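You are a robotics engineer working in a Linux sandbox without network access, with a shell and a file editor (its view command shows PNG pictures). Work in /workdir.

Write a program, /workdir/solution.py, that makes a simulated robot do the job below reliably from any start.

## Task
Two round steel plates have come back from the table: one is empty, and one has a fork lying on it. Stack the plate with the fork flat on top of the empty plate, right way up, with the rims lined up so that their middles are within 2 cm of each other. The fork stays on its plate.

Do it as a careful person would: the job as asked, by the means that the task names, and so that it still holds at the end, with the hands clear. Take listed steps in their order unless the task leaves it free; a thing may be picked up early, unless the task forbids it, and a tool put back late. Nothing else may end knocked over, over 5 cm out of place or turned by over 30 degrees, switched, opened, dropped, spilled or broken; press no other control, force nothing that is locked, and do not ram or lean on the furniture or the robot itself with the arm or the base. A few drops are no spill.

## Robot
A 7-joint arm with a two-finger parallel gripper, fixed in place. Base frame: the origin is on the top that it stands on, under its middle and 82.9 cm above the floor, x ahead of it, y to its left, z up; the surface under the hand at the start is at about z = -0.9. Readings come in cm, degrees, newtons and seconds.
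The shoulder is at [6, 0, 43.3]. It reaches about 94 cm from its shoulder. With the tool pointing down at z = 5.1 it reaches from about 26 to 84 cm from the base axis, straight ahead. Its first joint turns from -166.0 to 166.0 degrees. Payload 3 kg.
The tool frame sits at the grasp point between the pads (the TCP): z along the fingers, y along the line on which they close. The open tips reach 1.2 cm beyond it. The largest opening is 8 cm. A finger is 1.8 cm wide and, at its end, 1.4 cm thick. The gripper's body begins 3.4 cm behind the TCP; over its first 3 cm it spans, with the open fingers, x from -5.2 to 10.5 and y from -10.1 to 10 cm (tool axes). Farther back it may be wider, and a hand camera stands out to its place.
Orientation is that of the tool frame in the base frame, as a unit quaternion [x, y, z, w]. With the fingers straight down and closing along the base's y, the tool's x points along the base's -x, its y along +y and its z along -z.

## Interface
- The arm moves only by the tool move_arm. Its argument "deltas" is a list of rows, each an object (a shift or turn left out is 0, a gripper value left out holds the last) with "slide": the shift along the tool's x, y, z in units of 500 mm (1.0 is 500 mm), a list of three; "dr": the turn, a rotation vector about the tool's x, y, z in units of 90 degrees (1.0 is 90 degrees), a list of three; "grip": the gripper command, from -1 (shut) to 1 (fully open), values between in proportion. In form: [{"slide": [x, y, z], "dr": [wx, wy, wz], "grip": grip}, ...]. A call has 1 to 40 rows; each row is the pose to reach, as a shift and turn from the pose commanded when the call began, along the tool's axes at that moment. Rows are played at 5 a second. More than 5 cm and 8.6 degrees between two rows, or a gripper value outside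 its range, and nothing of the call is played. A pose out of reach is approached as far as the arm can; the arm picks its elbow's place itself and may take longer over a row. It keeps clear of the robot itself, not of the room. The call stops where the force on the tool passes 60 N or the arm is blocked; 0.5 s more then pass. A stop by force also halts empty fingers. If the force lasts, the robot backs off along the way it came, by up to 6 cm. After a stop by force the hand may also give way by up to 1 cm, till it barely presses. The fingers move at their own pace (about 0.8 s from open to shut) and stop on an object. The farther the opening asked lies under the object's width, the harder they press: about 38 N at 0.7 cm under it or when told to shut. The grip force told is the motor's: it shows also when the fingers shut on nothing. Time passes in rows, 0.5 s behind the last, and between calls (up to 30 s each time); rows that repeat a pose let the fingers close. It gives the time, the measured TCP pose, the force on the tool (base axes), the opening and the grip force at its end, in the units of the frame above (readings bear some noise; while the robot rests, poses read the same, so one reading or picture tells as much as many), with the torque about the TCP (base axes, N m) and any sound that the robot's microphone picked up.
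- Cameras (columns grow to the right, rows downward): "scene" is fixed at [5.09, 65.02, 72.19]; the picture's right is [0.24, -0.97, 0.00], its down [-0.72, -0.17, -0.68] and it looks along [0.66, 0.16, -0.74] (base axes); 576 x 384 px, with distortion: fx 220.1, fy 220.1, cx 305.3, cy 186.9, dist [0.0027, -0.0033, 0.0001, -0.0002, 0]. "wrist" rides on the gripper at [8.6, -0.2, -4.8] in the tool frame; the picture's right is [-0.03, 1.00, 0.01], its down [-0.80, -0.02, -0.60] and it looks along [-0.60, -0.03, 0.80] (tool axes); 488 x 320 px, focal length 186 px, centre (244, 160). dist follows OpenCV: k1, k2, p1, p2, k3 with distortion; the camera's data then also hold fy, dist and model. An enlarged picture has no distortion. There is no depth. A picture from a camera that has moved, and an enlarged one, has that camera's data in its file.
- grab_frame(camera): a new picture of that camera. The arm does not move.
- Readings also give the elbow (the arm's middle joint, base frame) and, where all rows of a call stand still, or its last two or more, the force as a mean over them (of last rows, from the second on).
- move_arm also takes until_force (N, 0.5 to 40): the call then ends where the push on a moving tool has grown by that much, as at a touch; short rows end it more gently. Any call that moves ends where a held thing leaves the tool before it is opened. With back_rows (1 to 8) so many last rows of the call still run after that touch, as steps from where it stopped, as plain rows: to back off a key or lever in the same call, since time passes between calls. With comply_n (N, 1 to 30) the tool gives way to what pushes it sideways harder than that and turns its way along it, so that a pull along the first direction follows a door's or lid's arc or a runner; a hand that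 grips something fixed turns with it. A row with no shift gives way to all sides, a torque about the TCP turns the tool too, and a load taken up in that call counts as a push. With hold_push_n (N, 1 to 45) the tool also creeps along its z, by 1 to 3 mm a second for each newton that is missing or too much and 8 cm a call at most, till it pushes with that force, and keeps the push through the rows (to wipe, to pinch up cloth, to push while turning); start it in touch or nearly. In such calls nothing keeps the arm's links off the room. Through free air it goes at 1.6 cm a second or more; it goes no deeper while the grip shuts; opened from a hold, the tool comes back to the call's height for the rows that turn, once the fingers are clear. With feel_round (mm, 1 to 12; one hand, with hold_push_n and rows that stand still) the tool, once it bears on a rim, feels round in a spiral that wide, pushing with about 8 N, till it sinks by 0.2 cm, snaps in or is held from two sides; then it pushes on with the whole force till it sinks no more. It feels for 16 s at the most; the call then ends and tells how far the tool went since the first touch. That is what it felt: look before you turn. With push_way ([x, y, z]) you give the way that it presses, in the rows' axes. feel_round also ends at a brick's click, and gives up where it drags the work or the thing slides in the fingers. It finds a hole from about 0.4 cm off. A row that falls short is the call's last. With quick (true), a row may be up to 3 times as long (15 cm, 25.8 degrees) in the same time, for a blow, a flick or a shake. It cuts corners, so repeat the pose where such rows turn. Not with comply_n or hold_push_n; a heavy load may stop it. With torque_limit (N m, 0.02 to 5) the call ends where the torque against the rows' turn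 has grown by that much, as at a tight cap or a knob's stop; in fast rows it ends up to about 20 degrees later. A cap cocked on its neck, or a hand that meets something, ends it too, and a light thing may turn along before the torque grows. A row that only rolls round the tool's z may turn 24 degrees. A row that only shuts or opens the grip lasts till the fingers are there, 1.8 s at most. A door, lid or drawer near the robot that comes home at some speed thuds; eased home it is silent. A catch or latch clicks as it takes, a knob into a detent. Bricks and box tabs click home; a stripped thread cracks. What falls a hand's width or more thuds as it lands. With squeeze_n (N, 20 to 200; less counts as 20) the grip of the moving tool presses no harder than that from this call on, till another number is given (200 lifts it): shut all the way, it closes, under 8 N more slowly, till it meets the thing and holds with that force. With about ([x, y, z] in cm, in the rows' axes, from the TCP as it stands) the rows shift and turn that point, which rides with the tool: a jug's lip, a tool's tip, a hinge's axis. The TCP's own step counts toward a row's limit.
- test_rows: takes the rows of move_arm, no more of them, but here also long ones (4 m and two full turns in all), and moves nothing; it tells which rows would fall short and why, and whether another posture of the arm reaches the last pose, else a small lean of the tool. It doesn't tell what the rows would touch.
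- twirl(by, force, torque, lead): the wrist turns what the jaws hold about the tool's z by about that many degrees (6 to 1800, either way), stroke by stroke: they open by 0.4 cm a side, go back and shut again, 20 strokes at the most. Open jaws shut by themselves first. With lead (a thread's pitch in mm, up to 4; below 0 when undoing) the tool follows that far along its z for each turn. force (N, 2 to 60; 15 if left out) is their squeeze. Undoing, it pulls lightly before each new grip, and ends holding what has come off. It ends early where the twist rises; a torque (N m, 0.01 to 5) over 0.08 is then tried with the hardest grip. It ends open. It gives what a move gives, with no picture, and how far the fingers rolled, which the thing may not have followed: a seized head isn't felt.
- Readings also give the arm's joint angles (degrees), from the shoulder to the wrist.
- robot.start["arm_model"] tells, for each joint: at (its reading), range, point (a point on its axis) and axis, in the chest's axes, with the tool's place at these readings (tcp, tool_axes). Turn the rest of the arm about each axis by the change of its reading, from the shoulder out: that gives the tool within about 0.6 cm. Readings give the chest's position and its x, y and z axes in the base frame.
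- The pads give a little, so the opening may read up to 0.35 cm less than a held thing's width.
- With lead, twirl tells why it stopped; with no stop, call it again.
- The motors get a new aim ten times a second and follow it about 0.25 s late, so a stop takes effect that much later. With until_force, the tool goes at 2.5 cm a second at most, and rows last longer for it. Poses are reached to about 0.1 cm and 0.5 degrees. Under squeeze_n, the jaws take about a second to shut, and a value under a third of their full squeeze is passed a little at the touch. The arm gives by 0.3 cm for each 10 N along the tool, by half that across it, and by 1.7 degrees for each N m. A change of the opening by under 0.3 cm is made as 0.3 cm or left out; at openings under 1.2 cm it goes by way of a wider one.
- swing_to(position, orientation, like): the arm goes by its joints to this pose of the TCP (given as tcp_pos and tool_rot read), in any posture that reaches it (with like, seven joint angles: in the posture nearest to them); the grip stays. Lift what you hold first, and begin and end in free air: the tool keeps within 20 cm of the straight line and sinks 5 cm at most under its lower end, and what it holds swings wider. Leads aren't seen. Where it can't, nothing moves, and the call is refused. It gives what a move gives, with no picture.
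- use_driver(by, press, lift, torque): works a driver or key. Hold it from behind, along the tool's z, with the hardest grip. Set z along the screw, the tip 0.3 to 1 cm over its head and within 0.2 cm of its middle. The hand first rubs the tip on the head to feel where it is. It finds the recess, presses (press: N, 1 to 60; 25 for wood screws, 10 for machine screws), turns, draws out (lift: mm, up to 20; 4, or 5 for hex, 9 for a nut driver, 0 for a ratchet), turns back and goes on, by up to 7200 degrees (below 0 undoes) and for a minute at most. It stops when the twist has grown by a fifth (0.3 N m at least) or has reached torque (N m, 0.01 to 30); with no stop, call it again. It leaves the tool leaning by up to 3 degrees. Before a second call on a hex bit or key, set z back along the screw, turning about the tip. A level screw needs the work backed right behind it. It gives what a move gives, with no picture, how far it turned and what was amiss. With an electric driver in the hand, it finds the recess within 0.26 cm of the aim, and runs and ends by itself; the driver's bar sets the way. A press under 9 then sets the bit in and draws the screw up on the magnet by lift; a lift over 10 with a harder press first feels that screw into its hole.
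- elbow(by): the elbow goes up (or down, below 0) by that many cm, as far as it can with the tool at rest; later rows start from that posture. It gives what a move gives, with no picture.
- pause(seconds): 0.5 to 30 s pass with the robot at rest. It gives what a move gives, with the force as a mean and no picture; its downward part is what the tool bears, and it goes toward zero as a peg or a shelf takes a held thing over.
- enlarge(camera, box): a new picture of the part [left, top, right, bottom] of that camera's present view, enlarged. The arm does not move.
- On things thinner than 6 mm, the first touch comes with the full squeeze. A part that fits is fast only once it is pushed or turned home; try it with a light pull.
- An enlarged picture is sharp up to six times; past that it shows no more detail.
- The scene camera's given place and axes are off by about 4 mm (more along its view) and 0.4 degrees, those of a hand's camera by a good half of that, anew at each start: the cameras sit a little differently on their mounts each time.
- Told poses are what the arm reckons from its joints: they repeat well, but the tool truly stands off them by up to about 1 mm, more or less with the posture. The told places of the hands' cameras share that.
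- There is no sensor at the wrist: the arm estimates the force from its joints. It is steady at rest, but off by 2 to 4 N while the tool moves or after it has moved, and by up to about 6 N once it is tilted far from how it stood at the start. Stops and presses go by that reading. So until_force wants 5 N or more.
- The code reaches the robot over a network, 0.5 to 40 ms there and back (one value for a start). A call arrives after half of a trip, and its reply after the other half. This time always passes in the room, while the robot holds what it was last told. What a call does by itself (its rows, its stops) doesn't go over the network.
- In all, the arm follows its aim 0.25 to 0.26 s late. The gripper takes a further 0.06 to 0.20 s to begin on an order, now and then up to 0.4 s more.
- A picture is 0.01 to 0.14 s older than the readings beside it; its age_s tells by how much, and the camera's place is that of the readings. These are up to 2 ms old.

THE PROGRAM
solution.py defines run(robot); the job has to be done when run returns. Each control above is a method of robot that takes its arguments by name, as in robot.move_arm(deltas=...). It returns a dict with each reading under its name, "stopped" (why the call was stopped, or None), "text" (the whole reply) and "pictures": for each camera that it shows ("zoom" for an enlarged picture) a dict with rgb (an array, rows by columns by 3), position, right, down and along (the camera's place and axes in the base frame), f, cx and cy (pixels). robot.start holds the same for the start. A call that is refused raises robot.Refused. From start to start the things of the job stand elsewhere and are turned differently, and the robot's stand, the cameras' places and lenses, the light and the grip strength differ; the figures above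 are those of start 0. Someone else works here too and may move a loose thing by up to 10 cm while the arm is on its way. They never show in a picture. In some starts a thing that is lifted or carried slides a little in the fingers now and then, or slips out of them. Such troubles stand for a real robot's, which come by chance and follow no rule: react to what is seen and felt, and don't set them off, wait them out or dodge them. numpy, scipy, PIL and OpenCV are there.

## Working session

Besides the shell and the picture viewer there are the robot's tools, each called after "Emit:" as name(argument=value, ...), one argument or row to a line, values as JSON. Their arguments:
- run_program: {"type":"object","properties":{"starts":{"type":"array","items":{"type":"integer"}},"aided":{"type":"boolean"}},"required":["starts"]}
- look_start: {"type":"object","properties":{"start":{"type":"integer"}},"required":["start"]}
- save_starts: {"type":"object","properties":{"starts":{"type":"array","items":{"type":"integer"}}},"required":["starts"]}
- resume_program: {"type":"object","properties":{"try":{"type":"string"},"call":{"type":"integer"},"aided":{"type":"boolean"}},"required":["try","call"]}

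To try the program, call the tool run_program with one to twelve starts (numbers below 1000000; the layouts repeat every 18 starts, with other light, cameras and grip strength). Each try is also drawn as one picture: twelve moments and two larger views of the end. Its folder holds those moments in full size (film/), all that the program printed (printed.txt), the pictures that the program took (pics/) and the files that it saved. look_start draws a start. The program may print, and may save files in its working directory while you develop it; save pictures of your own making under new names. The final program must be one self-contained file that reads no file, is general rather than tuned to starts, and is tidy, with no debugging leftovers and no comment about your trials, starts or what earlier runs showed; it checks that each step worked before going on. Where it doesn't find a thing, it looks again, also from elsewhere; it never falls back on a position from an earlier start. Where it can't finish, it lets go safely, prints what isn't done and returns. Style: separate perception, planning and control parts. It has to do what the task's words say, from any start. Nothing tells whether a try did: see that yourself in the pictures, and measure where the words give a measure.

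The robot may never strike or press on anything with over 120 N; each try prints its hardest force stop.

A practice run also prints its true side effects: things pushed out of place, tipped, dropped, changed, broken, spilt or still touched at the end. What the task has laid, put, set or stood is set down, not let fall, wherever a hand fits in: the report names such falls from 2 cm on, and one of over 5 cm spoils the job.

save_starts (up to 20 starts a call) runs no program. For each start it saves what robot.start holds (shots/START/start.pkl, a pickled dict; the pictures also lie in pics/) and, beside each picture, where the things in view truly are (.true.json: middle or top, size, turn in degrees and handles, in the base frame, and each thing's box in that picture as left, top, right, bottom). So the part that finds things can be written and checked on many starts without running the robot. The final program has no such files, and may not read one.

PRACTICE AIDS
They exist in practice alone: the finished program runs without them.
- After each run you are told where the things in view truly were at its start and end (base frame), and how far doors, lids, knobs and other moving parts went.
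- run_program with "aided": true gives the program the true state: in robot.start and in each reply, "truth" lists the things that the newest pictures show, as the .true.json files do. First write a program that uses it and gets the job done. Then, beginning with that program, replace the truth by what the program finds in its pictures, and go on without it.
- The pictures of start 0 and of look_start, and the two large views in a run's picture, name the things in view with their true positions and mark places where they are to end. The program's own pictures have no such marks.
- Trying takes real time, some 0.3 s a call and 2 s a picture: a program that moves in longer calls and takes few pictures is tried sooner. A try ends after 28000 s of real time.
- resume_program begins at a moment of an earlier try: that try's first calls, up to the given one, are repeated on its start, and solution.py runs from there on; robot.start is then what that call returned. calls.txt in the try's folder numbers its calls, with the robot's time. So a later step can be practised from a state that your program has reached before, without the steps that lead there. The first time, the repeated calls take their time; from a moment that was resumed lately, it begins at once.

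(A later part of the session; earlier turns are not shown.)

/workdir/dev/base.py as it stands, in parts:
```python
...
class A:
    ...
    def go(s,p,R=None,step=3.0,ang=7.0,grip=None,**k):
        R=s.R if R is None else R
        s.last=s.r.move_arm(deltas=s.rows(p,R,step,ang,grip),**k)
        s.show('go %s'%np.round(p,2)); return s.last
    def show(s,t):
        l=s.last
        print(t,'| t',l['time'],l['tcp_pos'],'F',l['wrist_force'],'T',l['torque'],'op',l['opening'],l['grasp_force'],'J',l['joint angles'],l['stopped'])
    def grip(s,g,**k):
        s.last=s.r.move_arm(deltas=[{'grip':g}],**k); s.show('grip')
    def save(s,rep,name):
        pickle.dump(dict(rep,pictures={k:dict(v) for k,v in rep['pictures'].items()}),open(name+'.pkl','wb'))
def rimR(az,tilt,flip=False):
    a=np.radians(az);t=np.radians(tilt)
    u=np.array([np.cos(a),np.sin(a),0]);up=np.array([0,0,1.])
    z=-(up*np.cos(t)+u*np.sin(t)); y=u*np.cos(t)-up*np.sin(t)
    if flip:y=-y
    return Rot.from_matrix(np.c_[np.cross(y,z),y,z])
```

Emit:
run_program(
  starts=[0],
  aided=true,
)

```text
start 0: the program ran to its end; ended at 10 s after 13 calls; force stops 0; side effects: none; picture: runs/002_start0/film.png
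truly, at the start (base frame, cm): steel plate middle [33.2, 36.9, 0.3], turned -131.0 degrees; steel plate middle [72.2, 51.2, 0.3], turned -63.0 degrees; fork middle [33.2, 36.9, 0.6], turned -131.0 degrees; tea strainer middle [43.4, 24.2, 1.5], turned -131.0 degrees; steel tumbler middle [31.3, 14.3, 3.7], turned -121.0 degrees; small steel bowl middle [55.5, 36.0, 1.1], turned -117.0 degrees; tea pan middle [53.7, 14.7, 4.0], turned -134.0 degrees; steel tumbler middle [30.5, -0.3, 3.7], turned -119.0 degrees; rice cooker heat dial middle [68.8, 18.1, 4.3], turned to 210.0 degrees (shut 210.0, open 0.0); top left drawer unit drawer middle [55.5, 44.0, -13.8], slid to 0.0 (shut 0.0, open 47.5)
truly, at the end (base frame, cm): steel plate middle [33.2, 36.9, 0.3], turned -131.0 degrees; steel plate middle [72.2, 51.2, 0.3], turned -63.0 degrees; small steel bowl middle [55.5, 36.0, 1.1], turned -117.0 degrees; top left drawer unit drawer middle [55.5, 44.0, -13.8], slid to 0.0 (shut 0.0, open 47.5); blender speed dial middle [88.2, 38.3, 7.6], turned to 0.0 degrees (shut 0.0, open 120.0); sponge middle [71.0, 80.1, 0.7]; fork middle [33.2, 36.9, 0.6], turned -131.0 degrees; tea pan middle [53.7, 14.7, 4.0], turned -134.0 degrees; rice cooker heat dial middle [68.8, 18.1, 4.3], turned to 210.0 degrees (shut 210.0, open 0.0); tea strainer middle [43.4, 24.2, 1.5], turned -131.0 degrees; dish cloth middle [89.3, 73.4, -0.8], its own corners [[88.4, 90.0, -0.8], [73.2, 73.1, -0.7], [90.1, 57.7, -0.8], [105.3, 74.5, -0.8]], 100% lying open; second left drawer unit drawer middle [55.5, 44.0, -28.0], slid to 0.0 (shut 0.0, open 47.5); kitchen spray bottle middle [100.0, 55.2, 10.3], turned -91.0 degrees; blender middle [95.2, 32.3, 6.6], turned -131.0 degrees; blender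 jug middle [93.6, 30.4, 24.4], turned -131.0 degrees; rice cooker middle [77.2, 10.9, 6.7], turned -131.0 degrees
truly, parts that move: rice cooker heat dial turns from 210 (shut) to 0 (open) degrees: 210 at the start, 210 to 210 on the way, 210 at the end; top left drawer unit drawer slides from 0 (shut) to 475 (open) mm: 0 at the start, 0 to 0 on the way, 0 at the end; blender speed dial turns from 0 (shut) to 120 (open) degrees: 0 at the start, 0 to 0 on the way, 0 at the end; second left drawer unit drawer slides from 0 (shut) to 475 (open) mm: 0 at the start, 0 to 0 on the way, 0 at the end
[{'name': 'steel plate', 'centre': [33.2, 36.9, 0.3], 'size': [25.2, 24.6, 2.5], 'yaw': -131.0, 'tilt': 0, 'foot_top_z': [-0.9, 1.6]}, {'name': 'steel plate', 'centre': [72.2, 51.2, 0.3], 'size': [25.2, 24.6, 2.5], 'yaw': -63.0, 'tilt': 0, 'foot_top_z': [-0.9, 1.6]}]
dict_keys(['stopped', 'text', '3.65 times; it has an f, cx and cy of its own', 'truth', 'pictures']) 3.65 times; it has an f, cx and cy of its own {'position': array([ 5.09, 65.02, 72.19]), 'right': array([ 0.237 , -0.9715,  0.    ]), 'down': array([-0.7159, -0.1746, -0.676 ]), 'along': array([ 0.6567,  0.1602, -0.7369]), 'f': 803.2, 'cx': -140.4, 'cy': -230.3, 'age_s': 0.117, 'rgb': (384, 576, 3)}
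go [24.71 45.39 18.3 ] | t 2.0 [24.61, 45.38, 18.26] F [0.7, 0.0, 1.0] T [-0.07, 0.01, 0.02] op 8.0 0.0 J [56.3, 17.9, 10.3, 138.9, -7.7, 23.5, 27.9] None
dict_keys(['stopped', 'text', 'time', 'tcp_pos', 'tool_rot', 'wrist_force', 'torque', 'opening', 'grasp_force', 'joint angles', 'elbow', "joints allow a turn about the tool's z of", 'chest position', 'chest axes', 'truth', 'pictures']) dict_keys([]) time: 2.0
tcp_pos: [24.61, 45.38, 18.26]
tool_rot: [-0.384, 0.923, 0.001, 0.0]
wrist_force: [0.7, 0.0, 1.0]
torque: [-0.07, 0.01, 0.02]
opening: 8.0
grasp_force: 0.0
joint angles: [56.3, 17.9, 10.3, 138.9, -7.7, 23.5, 27.9]
elbow: [14.48, 15.29, 70.91]
joints allow a turn about the tool's z of: [130.0, -270.0]
chest position: [0.01, 0.01, 43.31]
chest axes: [[1.0, 0.0, 0.0], [0.0, 1.0, 0.0], [0.0, 0.0, 1.0]]
dict_keys(['stopped', 'text', 'taken', 'truth', 'pictures']) taken
go [24.71 45.39  5.3 ] | t 3.5 [24.81, 45.41, 5.3] F [0.4, -0.2, 0.2] T [-0.06, -0.02, -0.05] op 8.0 0.0 J [61.5, 39.1, 3.6, 131.9, -13.3, 9.2, 32.4] None
go [24.71 45.39 18.3 ] | t 5.1 [24.68, 45.38, 18.33] F [-0.6, 1.5, 0.5] T [-0.38, -0.14, 0.13] op 8.0 0.1 J [56.3, 17.9, 10.3, 138.7, -8.1, 24.1, 28.9] None
go [60.2 51.2 20.3] | t 8.2 [60.2, 51.4, 20.46] F [-0.7, 1.1, -0.6] T [-0.2, -0.11, -0.01] op 8.0 0.1 J [44.4, 51.3, -1.2, 74.1, 0.8, 54.7, 42.8] None
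go [60.2 51.2 10.3] | t 9.6 [60.18, 51.32, 10.33] F [-0.8, -0.3, 0.9] T [-0.14, -0.15, -0.12] op 8.0 0.0 J [43.8, 62.3, -0.6, 69.9, 1.2, 47.8, 42.7] None
```

```bash
cd /workdir; ls -R runs/002_start0; cat runs/002_start0/calls.txt; cat > dev/mont.py <<'E'
import sys
from PIL import Image
out=sys.argv[1]; n=int(sys.argv[2]); fs=sys.argv[3:]
ims=[Image.open(f) for f in fs]
w=max(i.width for i in ims);h=max(i.height for i in ims)
m=Image.new('RGB',(w*n,h*((len(ims)+n-1)//n)))
for i,im in enumerate(ims): m.paste(im,(w*(i%n),h*(i//n)))
m.save(out)
E
python3 dev/mont.py m0.png 3 runs/002_start0/pics/*.png
```

```text
runs/002_start0:
calls.txt
film
film.png
pics
printed.txt
solution.py
w0.pkl
w1.pkl
w1z.pkl
w1zz.pkl
w2z.pkl
w3z.pkl
z0.pkl
z1.pkl

runs/002_start0/film:
00_0s.png
01_0s.png
02_0s.png
03_5s.png
04_5s.png
05_5s.png
06_5s.png
07_5s.png
08_5s.png
09_10s.png
10_10s.png
11_10s.png

runs/002_start0/pics:
000_scene.json
000_scene.png
000_wrist.json
000_wrist.png
001_zoom.json
001_zoom.png
002_zoom.json
002_zoom.png
004_wrist.json
004_wrist.png
006_wrist.json
006_wrist.png
007_zoom.json
007_zoom.png
008_zoom.json
008_zoom.png
012_zoom.json
012_zoom.png
014_zoom.json
014_zoom.png
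1 0.0 s enlarge
2 0.1 s enlarge
3 2.0 s move_arm
4 2.0 s grab_frame
5 3.5 s move_arm
6 3.5 s grab_frame
7 3.6 s enlarge
8 3.6 s enlarge
9 5.1 s move_arm
10 8.2 s move_arm
11 8.3 s enlarge
12 9.6 s move_arm
13 9.6 s enlarge
```

View /workdir/m0.png

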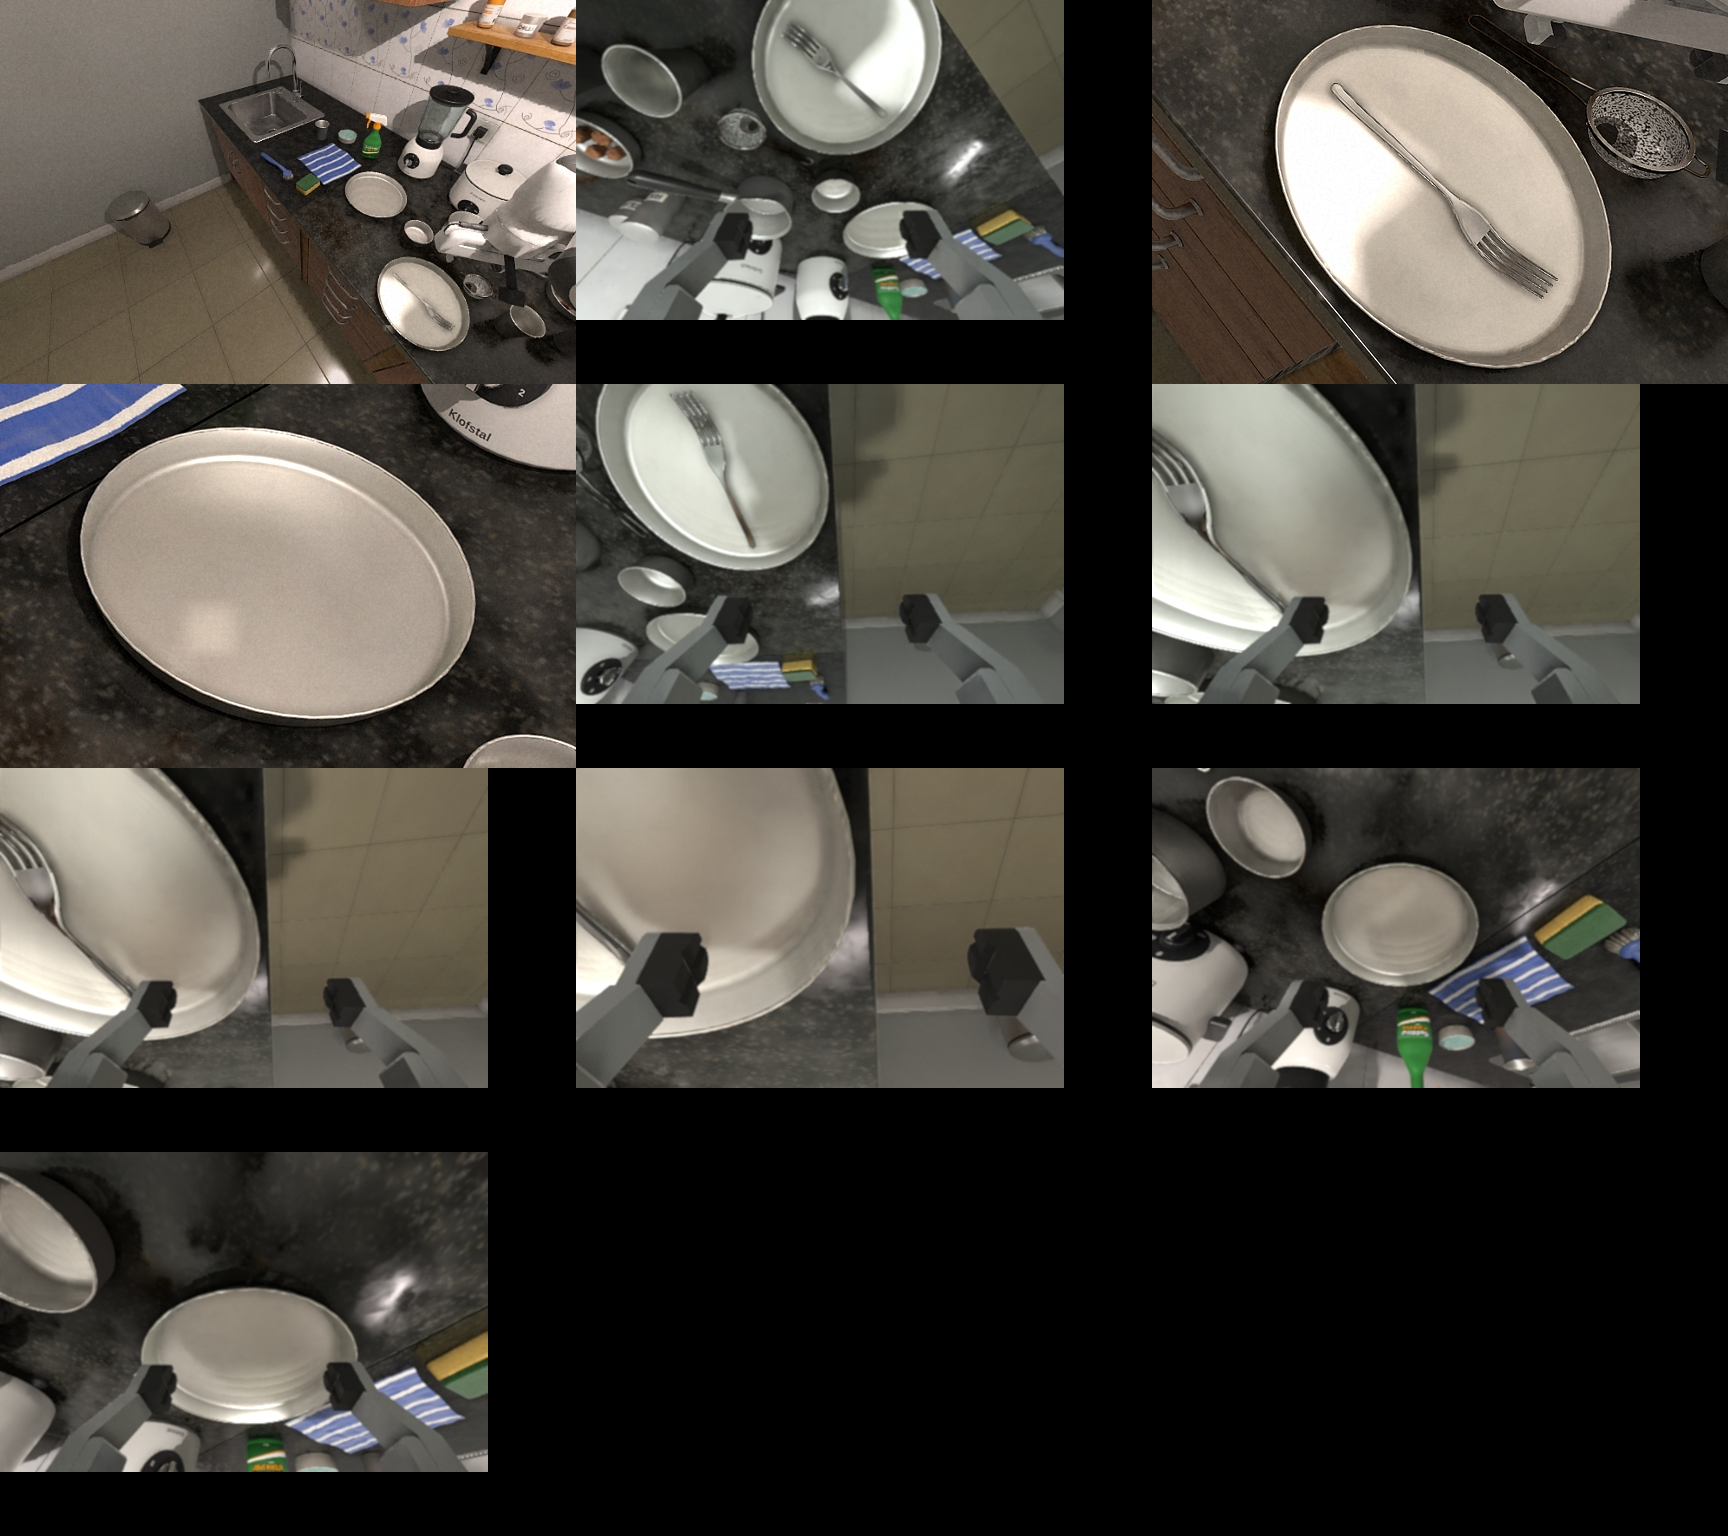

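```bash
cd /workdir; cat > dev/rect.py <<'E'
import pickle,numpy as np,cv2
def proj(p,P):
    d=P-p['position']; z=d@p['along']; x=d@p['right']/z; y=d@p['down']/z
    if 'dist' in p:
        k1,k2,p1,p2,k3=p['dist']; r=x*x+y*y; g=1+k1*r+k2*r*r+k3*r**3
        x,y=x*g+2*p1*x*y+p2*(r+2*x*x),y*g+p1*(r+2*y*y)+2*p2*x*y
    return np.stack([p['f']*x+p['cx'],p.get('fy',p['f'])*y+p['cy']],-1)
def rect(p,c,z,half=15,res=0.04):
    g=np.arange(-half,half,res); X,Y=np.meshgrid(g,-g)
    uv=proj(p,np.stack([X+c[0],Y+c[1],0*X+z],-1)).astype('f4')-0.5
    return cv2.remap(p['rgb'],uv[...,0],uv[...,1],cv2.INTER_CUBIC)
if __name__=='__main__':
    out=[]
    for n,c in(('w0',(33.2,36.9)),('w2z',(72.2,51.2))):
        p=list(pickle.load(open(f'runs/002_start0/{n}.pkl','rb'))['pictures'].values())[0]
        row=[]
        for z in(1.6,-0.8):
            im=rect(p,c,z)
            for r in(10,11,12,13):
                for a in range(0,360,3): cv2.circle(im,(int(375+r*25*np.cos(np.radians(a))),int(375+r*25*np.sin(np.radians(a)))),1,(255,0,0),-1)
            row.append(im)
        out.append(np.hstack(row))
    cv2.imwrite('m0.png',np.vstack(out)[...,::-1])
E
python3 dev/rect.py
```

```text
(no output)
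```

View /workdir/m0.png

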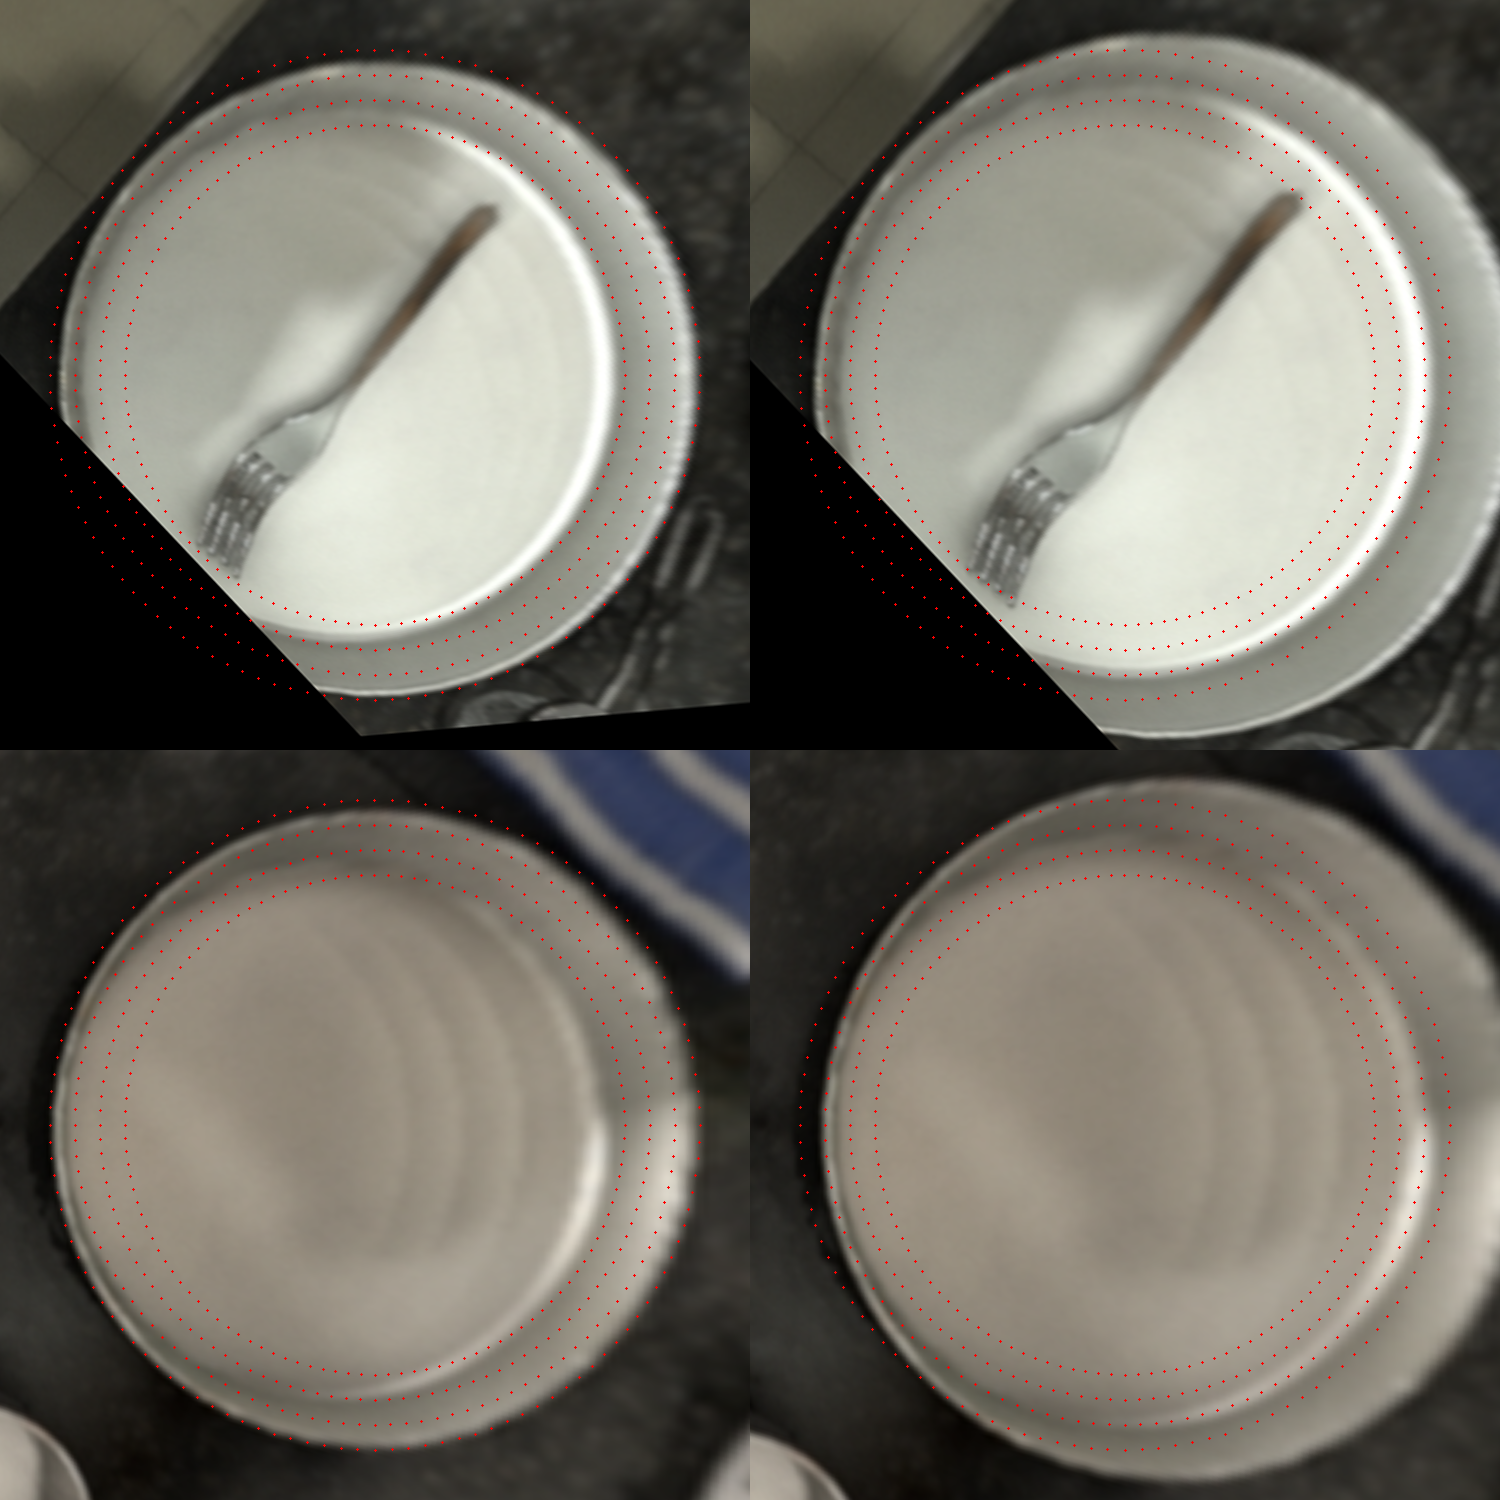

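```bash
cd /workdir; cat dev/base.py > solution.py; cat >> solution.py <<'E'
def tr(r):
    o=[t for t in r['truth'] if t['name'] in('steel plate','fork')]
    for t in o:
        if np.hypot(*t['centre'][:2])<65: print('     ',t['name'],t['centre'],t['yaw'],t['tilt'],t['foot_top_z'])
    return [t for t in o if t['name']=='steel plate']
def run(robot):
    a=A(robot)
    pl=tr(robot.start)
    for k,(az,tilt,dep) in enumerate([(139,15,0.6),(139,22,0.6),(139,8,0.6),(147,15,0.6),(152,15,0.6),(139,15,0.0)]):
        c=np.array(pl[0]['centre']); c[2]=pl[0]['foot_top_z'][1]
        az=az+pl[0]['yaw']+131
        print('=== ',az,tilt,dep)
        u=np.array([np.cos(np.radians(az)),np.sin(np.radians(az)),0])
        R=rimR(az,tilt); z=R.apply([0,0,1])
        g=c+12.3*u+z*dep
        a.go(g-z*5,R,grip=-0.3)
        a.go(g,R,until_force=8)
        tr(a.last)
        a.grip(-1); tr(a.last)
        a.go(g+[0,0,4],R,step=0.7); tr(a.last)
        a.last=robot.pause(seconds=3); a.show('pause'); tr(a.last)
        a.save(robot.grab_frame(camera='wrist'),'h%d'%k)
        a.go(g,R,step=0.7,until_force=8); tr(a.last)
        a.grip(-0.3); tr(a.last)
        a.go(g-z*5,R); pl=tr(a.last)
E
```

```text
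(no output)
```

Emit:
run_program(
  starts=[0],
  aided=true,
)

```text
start 0: the program ran to its end; ended at 85 s after 54 calls; force stops 0; side effects: none; picture: runs/003_start0/film.png
truly, at the start (base frame, cm): steel plate middle [33.2, 36.9, 0.3], turned -131.0 degrees; steel plate middle [72.2, 51.2, 0.3], turned -63.0 degrees; fork middle [33.2, 36.9, 0.6], turned -131.0 degrees; tea strainer middle [43.4, 24.2, 1.5], turned -131.0 degrees; steel tumbler middle [31.3, 14.3, 3.7], turned -121.0 degrees; small steel bowl middle [55.5, 36.0, 1.1], turned -117.0 degrees; tea pan middle [53.7, 14.7, 4.0], turned -134.0 degrees; steel tumbler middle [30.5, -0.3, 3.7], turned -119.0 degrees; rice cooker heat dial middle [68.8, 18.1, 4.3], turned to 210.0 degrees (shut 210.0, open 0.0); top left drawer unit drawer middle [55.5, 44.0, -13.8], slid to 0.0 (shut 0.0, open 47.5)
truly, at the end (base frame, cm): steel plate middle [33.4, 38.7, 0.3], turned -123.0 degrees; steel plate middle [72.2, 51.2, 0.3], turned -63.0 degrees; fork middle [37.2, 38.5, 0.6], turned -99.0 degrees; tea strainer middle [43.4, 24.2, 1.5], turned -131.0 degrees; steel tumbler middle [31.3, 14.3, 3.7], turned -121.0 degrees; small steel bowl middle [55.5, 36.0, 1.1], turned -117.0 degrees; top left drawer unit drawer middle [55.5, 44.0, -13.8], slid to 0.0 (shut 0.0, open 47.5)
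truly, parts that move: rice cooker heat dial turns from 210 (shut) to 0 (open) degrees: 210 at the start, 210 to 210 on the way, 210 at the end; top left drawer unit drawer slides from 0 (shut) to 475 (open) mm: 0 at the start, 0 to 0 on the way, 0 at the end; second left drawer unit drawer slides from 0 (shut) to 475 (open) mm: 0 at the start, 0 to 0 on the way, 0 at the end
]
grip | t 70.5 [22.07, 42.92, 1.23] F [-1.9, 0.7, 0.1] T [-0.23, -0.24, 0.04] op 2.79 0.0 J [80.6, 44.9, -11.4, 129.3, -51.0, 11.5, 53.1] None
      steel plate [33.5, 38.7, 0.3] -123.0 0 [-0.9, 1.6]
      fork [37.2, 38.5, 0.6] -100.0 0 [-0.5, 1.7]
go [20.77 43.3   5.85] | t 71.4 [20.89, 43.1, 5.69] F [-1.4, 1.4, -0.2] T [-0.24, -0.19, -0.02] op 2.79 0.1 J [75.7, 36.4, -6.5, 134.7, -48.3, 12.9, 47.8] None
      steel plate [33.5, 38.7, 0.3] -123.0 0 [-0.9, 1.6]
      fork [37.2, 38.5, 0.6] -100.0 0 [-0.5, 1.7]
===  147.0 15 0.0
go [22.1  46.1   6.43] | t 72.6 [22.02, 46.11, 6.44] F [-1.1, -0.1, 0.3] T [-0.16, -0.12, 0.09] op 2.79 0.0 J [73.1, 37.4, -1.9, 128.5, -37.4, 22.4, 50.3] None
go [23.18 45.4   1.6 ] | t 75.2 [23.23, 45.49, 1.6] F [-1.0, -1.3, 0.4] T [0.05, -0.12, 0.02] op 2.79 0.1 J [74.0, 45.3, -4.8, 124.7, -39.7, 17.7, 52.3] None
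      steel plate [33.5, 38.7, 0.3] -123.0 0 [-0.9, 1.6]
      fork [37.2, 38.5, 0.6] -100.0 0 [-0.5, 1.7]
grip | t 76.1 [23.24, 45.48, 1.61] F [-1.4, -0.8, -0.1] T [-0.16, -0.43, -0.04] op 0.3 37.8 J [74.6, 45.3, -5.2, 124.5, -39.9, 18.2, 52.8] None
      steel plate [33.3, 38.8, 0.4] -123.0 0 [-0.9, 1.6]
      fork [37.2, 38.5, 0.6] -99.0 0 [-0.5, 1.7]
go [23.18 45.4   5.6 ] | t 77.8 [23.17, 45.35, 5.61] F [-1.3, -1.0, -2.6] T [0.19, 0.14, -0.04] op 0.26 37.8 J [71.4, 38.4, -2.4, 128.9, -38.2, 19.8, 49.0] None
      steel plate [33.2, 38.9, 2.9] -123.0 7 [0.1, 5.6]
      fork [37.0, 38.6, 2.7] -99.0 7 [1.0, 4.4]
pause | t 81.3 [23.18, 45.36, 5.6] F [-1.3, -1.1, -2.6] T [0.2, 0.14, -0.03] op 0.27 38.2 J [71.4, 38.5, -2.5, 128.9, -38.2, 19.7, 49.0] None
      steel plate [33.2, 38.9, 2.8] -123.0 7 [-0.1, 5.6]
      fork [37.0, 38.7, 2.6] -99.0 7 [0.9, 4.3]
go [23.18 45.4   1.6 ] | t 83.5 [23.24, 45.43, 1.7] F [-0.6, -0.2, 0.5] T [-0.25, -0.46, 0.05] op 0.29 37.7 J [75.3, 45.2, -5.7, 124.7, -40.3, 18.4, 53.4] None
      steel plate [33.4, 38.7, 0.4] -123.0 0 [-0.9, 1.7]
      fork [37.2, 38.5, 0.6] -99.0 0 [-0.5, 1.7]
grip | t 84.4 [23.24, 45.39, 1.61] F [-1.1, 0.0, 0.6] T [-0.09, -0.04, -0.03] op 2.77 0.2 J [74.4, 45.3, -5.3, 125.0, -40.3, 17.1, 52.9] None
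      steel plate [33.4, 38.7, 0.3] -123.0 0 [-0.9, 1.6]
      fork [37.2, 38.5, 0.6] -99.0 0 [-0.5, 1.7]
go [22.1  46.1   6.43] | t 85.3 [22.09, 46.1, 6.4] F [0.8, 1.6, -0.6] T [-0.27, 0.03, -0.04] op 2.77 0.0 J [72.9, 37.5, -1.8, 128.4, -37.4, 22.5, 50.0] None
      steel plate [33.4, 38.7, 0.3] -123.0 0 [-0.9, 1.6]
      fork [37.2, 38.5, 0.6] -99.0 0 [-0.5, 1.7]
```

```bash
cd /workdir; sed 's/ J \[.*\]//' runs/003_start0/printed.txt | grep -v fork; python3 dev/mont.py m0.png 3 runs/003_start0/pics/0[0-9][1-9]*.png runs/003_start0/pics/0[1-9]0*.png 2>/dev/null || python3 dev/mont.py m0.png 3 runs/003_start0/pics/*wrist.png
```

```text
      steel plate [33.2, 36.9, 0.3] -131.0 0 [-0.9, 1.6]
===  139.0 15 0.6
go [23.06 45.72  5.85] | t 2.3 [23.07, 45.78, 5.87] F [-2.7, 0.6, -0.2] T [-0.23, -0.25, 0.2] op 2.76 0.0 None
go [24.03 44.87  1.02] | t 4.8 [24.04, 44.78, 1.03] F [-1.6, 1.4, 1.3] T [-0.23, -0.01, 0.06] op 2.76 0.1 None
      steel plate [33.2, 36.9, 0.3] -131.0 0 [-0.9, 1.6]
grip | t 6.0 [24.06, 44.77, 1.07] F [-0.3, 1.0, 1.5] T [-0.56, -0.42, 0.04] op 0.34 38.0 None
      steel plate [33.1, 37.0, 0.4] -131.0 0 [-0.9, 1.6]
go [24.03 44.87  5.02] | t 7.8 [24.08, 44.91, 4.95] F [-1.8, -0.5, -4.0] T [-0.04, 0.05, 0.09] op 0.29 38.1 None
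      steel plate [33.0, 37.1, 3.0] -131.0 6 [0.5, 5.5]
pause | t 11.4 [24.08, 44.91, 4.95] F [-1.7, -0.5, -3.9] T [-0.04, 0.06, 0.09] op 0.29 38.3 None
      steel plate [33.0, 37.1, 3.0] -131.0 6 [0.5, 5.5]
go [24.03 44.87  1.02] | t 13.5 [24.03, 44.84, 2.09] F [-1.6, -0.1, 1.3] T [-0.35, -0.42, 0.08] op 0.27 38.4 stopped in row 6: the force on the tool changed by as much as was asked; the commanded pose now lies on the row's line, as far along as the tool got
      steel plate [33.0, 37.1, 0.8] -131.0 3 [-1.0, 2.7]
grip | t 14.6 [24.04, 44.84, 2.01] F [-0.9, 0.0, 1.1] T [-0.12, 0.04, 0.03] op 2.77 0.1 None
      steel plate [33.1, 37.0, 0.3] -131.0 0 [-0.9, 1.6]
go [23.06 45.72  5.85] | t 15.5 [23.04, 45.64, 5.86] F [-1.3, 1.1, 0.8] T [-0.29, -0.14, 0.09] op 2.77 0.2 None
      steel plate [33.1, 37.0, 0.3] -131.0 0 [-0.9, 1.6]
===  139.0 22 0.6
go [22.57 46.15  5.68] | t 16.4 [22.52, 46.19, 5.69] F [-1.8, 0.7, 0.7] T [-0.1, -0.19, 0.04] op 2.77 0.2 None
go [23.99 44.92  1.04] | t 19.0 [24.05, 44.9, 1.04] F [-1.4, 0.8, 1.2] T [-0.08, -0.11, -0.03] op 2.77 0.1 None
      steel plate [33.1, 37.0, 0.3] -131.0 0 [-0.9, 1.6]
grip | t 19.9 [24.08, 44.86, 0.96] F [-1.2, 0.8, 1.6] T [0.13, 0.12, 0.04] op 0.29 38.4 None
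      steel plate [33.1, 37.0, 0.6] -131.0 2 [-1.0, 2.2]
go [23.99 44.92  5.04] | t 21.6 [23.91, 44.96, 5.13] F [-0.3, 0.3, -3.1] T [-0.03, 0.09, -0.04] op 0.29 38.3 None
      steel plate [33.0, 37.1, 4.9] -131.0 2 [3.1, 6.7]
pause | t 25.1 [23.91, 44.97, 5.11] F [-0.4, 0.5, -3.1] T [-0.06, 0.08, -0.05] op 0.29 37.8 None
      steel plate [33.0, 37.1, 4.9] -131.0 2 [3.1, 6.7]
go [23.99 44.92  1.04] | t 27.3 [23.93, 44.95, 1.03] F [-1.3, -0.1, -1.6] T [0.05, 0.15, 0.09] op 0.29 37.8 None
      steel plate [33.0, 37.1, 0.8] -131.0 2 [-1.0, 2.6]
grip | t 28.2 [23.98, 44.96, 1.05] F [0.0, 0.6, 0.2] T [-0.15, -0.04, 0.03] op 2.77 0.0 None
      steel plate [33.0, 37.0, 0.3] -131.0 0 [-0.9, 1.6]
go [22.57 46.15  5.68] | t 29.1 [22.47, 46.16, 5.71] F [-2.5, -0.3, 0.7] T [-0.04, -0.25, 0.0] op 2.77 0.0 None
      steel plate [33.0, 37.0, 0.3] -131.0 0 [-0.9, 1.6]
===  139.0 8 0.6
go [23.25 45.47  5.96] | t 30.2 [23.29, 45.47, 5.95] F [-1.5, -0.4, 0.5] T [-0.12, -0.19, 0.06] op 2.77 0.0 None
go [23.78 45.01  1.01] | t 32.8 [23.82, 45.01, 1.0] F [0.2, -0.2, 0.0] T [-0.14, 0.05, 0.1] op 2.77 0.1 None
      steel plate [33.0, 37.0, 0.3] -131.0 0 [-0.9, 1.6]
grip | t 33.7 [23.85, 44.99, 1.04] F [-0.2, 0.5, 1.9] T [-0.61, -0.53, 0.03] op 0.58 38.3 None
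      steel plate [32.8, 37.2, 0.4] -131.0 0 [-0.9, 1.7]
go [23.78 45.01  5.01] | t 35.4 [23.83, 44.92, 5.02] F [-0.1, 0.1, -0.6] T [-0.32, -0.41, -0.05] op 0.29 38.3 None
      steel plate [32.6, 37.3, 2.2] -131.0 11 [-1.4, 5.8]
pause | t 38.9 [23.84, 44.93, 5.02] F [-0.3, 0.3, -0.2] T [-0.36, -0.46, -0.04] op 0.29 38.0 None
      steel plate [32.6, 37.3, 2.2] -131.0 11 [-1.4, 5.8]
go [23.78 45.01  1.01] | t 41.1 [23.73, 45.07, 1.1] F [-1.0, 1.6, 3.0] T [-0.81, -0.68, 0.02] op 0.58 37.7 None
      steel plate [32.7, 37.3, 0.4] -131.0 0 [-0.9, 1.7]
grip | t 42.0 [23.69, 45.07, 0.9] F [-2.0, 0.9, -0.7] T [-0.2, -0.17, 0.03] op 2.77 0.0 None
      steel plate [32.7, 37.2, 0.3] -131.0 0 [-0.9, 1.6]
go [23.25 45.47  5.96] | t 42.9 [23.2, 45.39, 5.98] F [0.0, -0.2, 0.4] T [-0.03, 0.05, -0.13] op 2.77 0.0 None
      steel plate [32.7, 37.2, 0.3] -131.0 0 [-0.9, 1.6]
===  147.0 15 0.6
go [21.43 44.52  5.85] | t 43.8 [21.51, 44.58, 5.86] F [-1.4, 1.1, 0.7] T [-0.18, -0.11, -0.1] op 2.77 0.1 None
go [22.51 43.81  1.02] | t 46.4 [22.48, 43.79, 0.97] F [-2.0, 1.7, 0.7] T [-0.25, -0.28, 0.07] op 2.77 0.1 None
      steel plate [32.7, 37.2, 0.3] -131.0 0 [-0.9, 1.6]
grip | t 47.3 [22.44, 43.88, 1.08] F [-1.4, 1.2, 1.1] T [-0.52, -0.55, 0.13] op 0.34 38.0 None
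      steel plate [33.4, 38.8, 0.3] -123.0 0 [-0.9, 1.6]
go [22.51 43.81  5.02] | t 49.0 [22.52, 43.77, 5.02] F [-1.4, -0.1, -3.7] T [-0.02, 0.12, -0.04] op 0.27 38.1 None
      steel plate [33.3, 38.6, 2.9] -124.0 6 [0.2, 5.7]
pause | t 52.5 [22.63, 43.82, 5.02] F [-1.7, -0.2, -2.7] T [-0.04, 0.12, -0.01] op 0.27 37.8 None
      steel plate [33.4, 38.6, 2.9] -124.0 6 [0.2, 5.7]
go [22.51 43.81  1.02] | t 54.7 [22.44, 43.8, 1.16] F [-1.4, 1.3, 1.4] T [-0.52, -0.72, 0.06] op 0.32 38.4 None
      steel plate [33.4, 38.7, 0.4] -123.0 0 [-0.9, 1.7]
grip | t 56.1 [22.4, 43.82, 1.15] F [-1.8, 0.6, -0.7] T [-0.21, -0.3, 0.09] op 2.77 0.0 None
      steel plate [33.4, 38.7, 0.3] -123.0 0 [-0.9, 1.6]
go [21.43 44.52  5.85] | t 57.0 [21.57, 44.41, 5.7] F [-0.2, -0.9, -0.2] T [0.06, -0.09, 0.01] op 2.77 0.0 None
      steel plate [33.4, 38.7, 0.3] -123.0 0 [-0.9, 1.6]
===  160.0 15 0.6
go [20.77 43.3   5.85] | t 57.9 [20.81, 43.31, 5.88] F [-2.9, 1.6, 0.3] T [-0.23, -0.17, -0.11] op 2.77 0.1 None
go [21.99 42.85  1.02] | t 60.4 [22.01, 42.8, 0.95] F [-1.4, 0.4, 0.6] T [-0.13, -0.15, 0.01] op 2.77 0.2 None
      steel plate [33.4, 38.7, 0.3] -123.0 0 [-0.9, 1.6]
grip | t 61.5 [22.0, 42.83, 1.0] F [-1.4, -0.3, 1.8] T [-0.23, -0.63, 0.01] op 0.57 37.6 None
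      steel plate [33.4, 38.7, 0.4] -123.0 0 [-0.9, 1.7]
go [21.99 42.85  5.02] | t 63.2 [22.04, 42.8, 4.99] F [-1.0, -1.4, -1.9] T [0.28, 0.19, 0.09] op 0.46 38.1 None
      steel plate [33.3, 38.6, 3.0] -123.0 7 [0.0, 6.0]
pause | t 66.8 [22.03, 42.82, 4.98] F [-0.8, -1.5, -1.9] T [0.27, 0.2, 0.08] op 0.46 37.9 None
      steel plate [33.3, 38.7, 3.0] -123.0 7 [0.0, 5.9]
go [21.99 42.85  1.02] | t 68.9 [22.07, 42.92, 1.19] F [-2.3, -1.5, 3.7] T [-0.27, -0.78, 0.08] op 0.53 38.0 None
      steel plate [33.4, 38.7, 0.5] -123.0 1 [-1.0, 1.9]
grip | t 70.5 [22.07, 42.92, 1.23] F [-1.9, 0.7, 0.1] T [-0.23, -0.24, 0.04] op 2.79 0.0 None
      steel plate [33.5, 38.7, 0.3] -123.0 0 [-0.9, 1.6]
go [20.77 43.3   5.85] | t 71.4 [20.89, 43.1, 5.69] F [-1.4, 1.4, -0.2] T [-0.24, -0.19, -0.02] op 2.79 0.1 None
      steel plate [33.5, 38.7, 0.3] -123.0 0 [-0.9, 1.6]
===  147.0 15 0.0
go [22.1  46.1   6.43] | t 72.6 [22.02, 46.11, 6.44] F [-1.1, -0.1, 0.3] T [-0.16, -0.12, 0.09] op 2.79 0.0 None
go [23.18 45.4   1.6 ] | t 75.2 [23.23, 45.49, 1.6] F [-1.0, -1.3, 0.4] T [0.05, -0.12, 0.02] op 2.79 0.1 None
      steel plate [33.5, 38.7, 0.3] -123.0 0 [-0.9, 1.6]
grip | t 76.1 [23.24, 45.48, 1.61] F [-1.4, -0.8, -0.1] T [-0.16, -0.43, -0.04] op 0.3 37.8 None
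      steel plate [33.3, 38.8, 0.4] -123.0 0 [-0.9, 1.6]
go [23.18 45.4   5.6 ] | t 77.8 [23.17, 45.35, 5.61] F [-1.3, -1.0, -2.6] T [0.19, 0.14, -0.04] op 0.26 37.8 None
      steel plate [33.2, 38.9, 2.9] -123.0 7 [0.1, 5.6]
pause | t 81.3 [23.18, 45.36, 5.6] F [-1.3, -1.1, -2.6] T [0.2, 0.14, -0.03] op 0.27 38.2 None
      steel plate [33.2, 38.9, 2.8] -123.0 7 [-0.1, 5.6]
go [23.18 45.4   1.6 ] | t 83.5 [23.24, 45.43, 1.7] F [-0.6, -0.2, 0.5] T [-0.25, -0.46, 0.05] op 0.29 37.7 None
      steel plate [33.4, 38.7, 0.4] -123.0 0 [-0.9, 1.7]
grip | t 84.4 [23.24, 45.39, 1.61] F [-1.1, 0.0, 0.6] T [-0.09, -0.04, -0.03] op 2.77 0.2 None
      steel plate [33.4, 38.7, 0.3] -123.0 0 [-0.9, 1.6]
go [22.1  46.1   6.43] | t 85.3 [22.09, 46.1, 6.4] F [0.8, 1.6, -0.6] T [-0.27, 0.03, -0.04] op 2.77 0.0 None
      steel plate [33.4, 38.7, 0.3] -123.0 0 [-0.9, 1.6]
```

View /workdir/runs/003_start0/film.png

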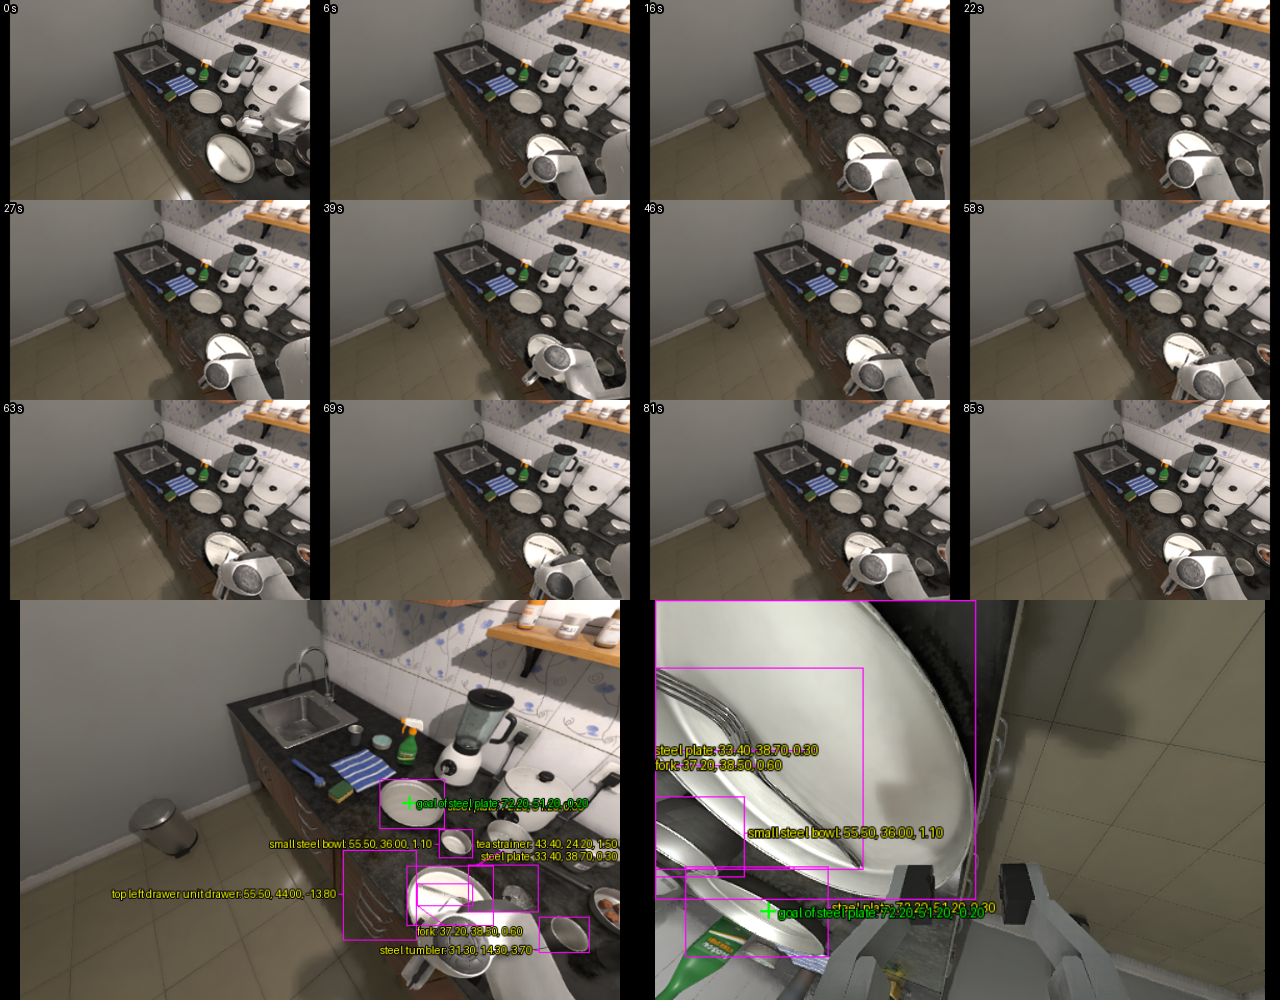

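```bash
cd /workdir; sed 's/ J \[.*\]//' runs/003_start0/printed.txt | grep -E "fork|===|^grip" | cut -c1-70 | sed -n 25,60p; python3 dev/mont.py m0.png 3 runs/003_start0/pics/*wrist.png
```

```text
      fork [32.9, 37.2, 0.6] -130.0 0 [-0.5, 1.7]
      fork [38.0, 34.9, 1.5] -112.0 5 [-0.3, 3.2]
      fork [38.2, 34.9, 1.5] -110.0 3 [-0.2, 3.1]
      fork [37.8, 35.0, 0.6] -113.0 0 [-0.5, 1.7]
grip | t 42.0 [23.69, 45.07, 0.9] F [-2.0, 0.9, -0.7] T [-0.2, -0.17, 
      fork [37.8, 35.0, 0.6] -113.0 0 [-0.5, 1.7]
      fork [37.8, 35.0, 0.6] -113.0 0 [-0.5, 1.7]
===  147.0 15 0.6
      fork [37.8, 35.0, 0.6] -113.0 0 [-0.5, 1.7]
grip | t 47.3 [22.44, 43.88, 1.08] F [-1.4, 1.2, 1.1] T [-0.52, -0.55,
      fork [37.1, 38.7, 0.6] -100.0 0 [-0.5, 1.7]
      fork [37.0, 38.5, 2.8] -100.0 6 [1.2, 4.3]
      fork [37.1, 38.5, 2.8] -100.0 6 [1.2, 4.3]
      fork [37.1, 38.6, 0.6] -100.0 0 [-0.5, 1.7]
grip | t 56.1 [22.4, 43.82, 1.15] F [-1.8, 0.6, -0.7] T [-0.21, -0.3, 
      fork [37.1, 38.6, 0.6] -99.0 0 [-0.5, 1.7]
      fork [37.1, 38.6, 0.6] -99.0 0 [-0.5, 1.7]
===  160.0 15 0.6
      fork [37.1, 38.6, 0.6] -99.0 0 [-0.5, 1.7]
grip | t 61.5 [22.0, 42.83, 1.0] F [-1.4, -0.3, 1.8] T [-0.23, -0.63, 
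      fork [37.1, 38.6, 0.6] -100.0 0 [-0.5, 1.7]
      fork [37.0, 38.5, 2.8] -100.0 7 [1.4, 4.2]
      fork [37.0, 38.5, 2.8] -100.0 7 [1.3, 4.2]
      fork [37.2, 38.5, 0.7] -100.0 1 [-0.5, 1.8]
grip | t 70.5 [22.07, 42.92, 1.23] F [-1.9, 0.7, 0.1] T [-0.23, -0.24,
      fork [37.2, 38.5, 0.6] -100.0 0 [-0.5, 1.7]
      fork [37.2, 38.5, 0.6] -100.0 0 [-0.5, 1.7]
===  147.0 15 0.0
      fork [37.2, 38.5, 0.6] -100.0 0 [-0.5, 1.7]
grip | t 76.1 [23.24, 45.48, 1.61] F [-1.4, -0.8, -0.1] T [-0.16, -0.4
      fork [37.2, 38.5, 0.6] -99.0 0 [-0.5, 1.7]
      fork [37.0, 38.6, 2.7] -99.0 7 [1.0, 4.4]
      fork [37.0, 38.7, 2.6] -99.0 7 [0.9, 4.3]
      fork [37.2, 38.5, 0.6] -99.0 0 [-0.5, 1.7]
grip | t 84.4 [23.24, 45.39, 1.61] F [-1.1, 0.0, 0.6] T [-0.09, -0.04,
      fork [37.2, 38.5, 0.6] -99.0 0 [-0.5, 1.7]
```

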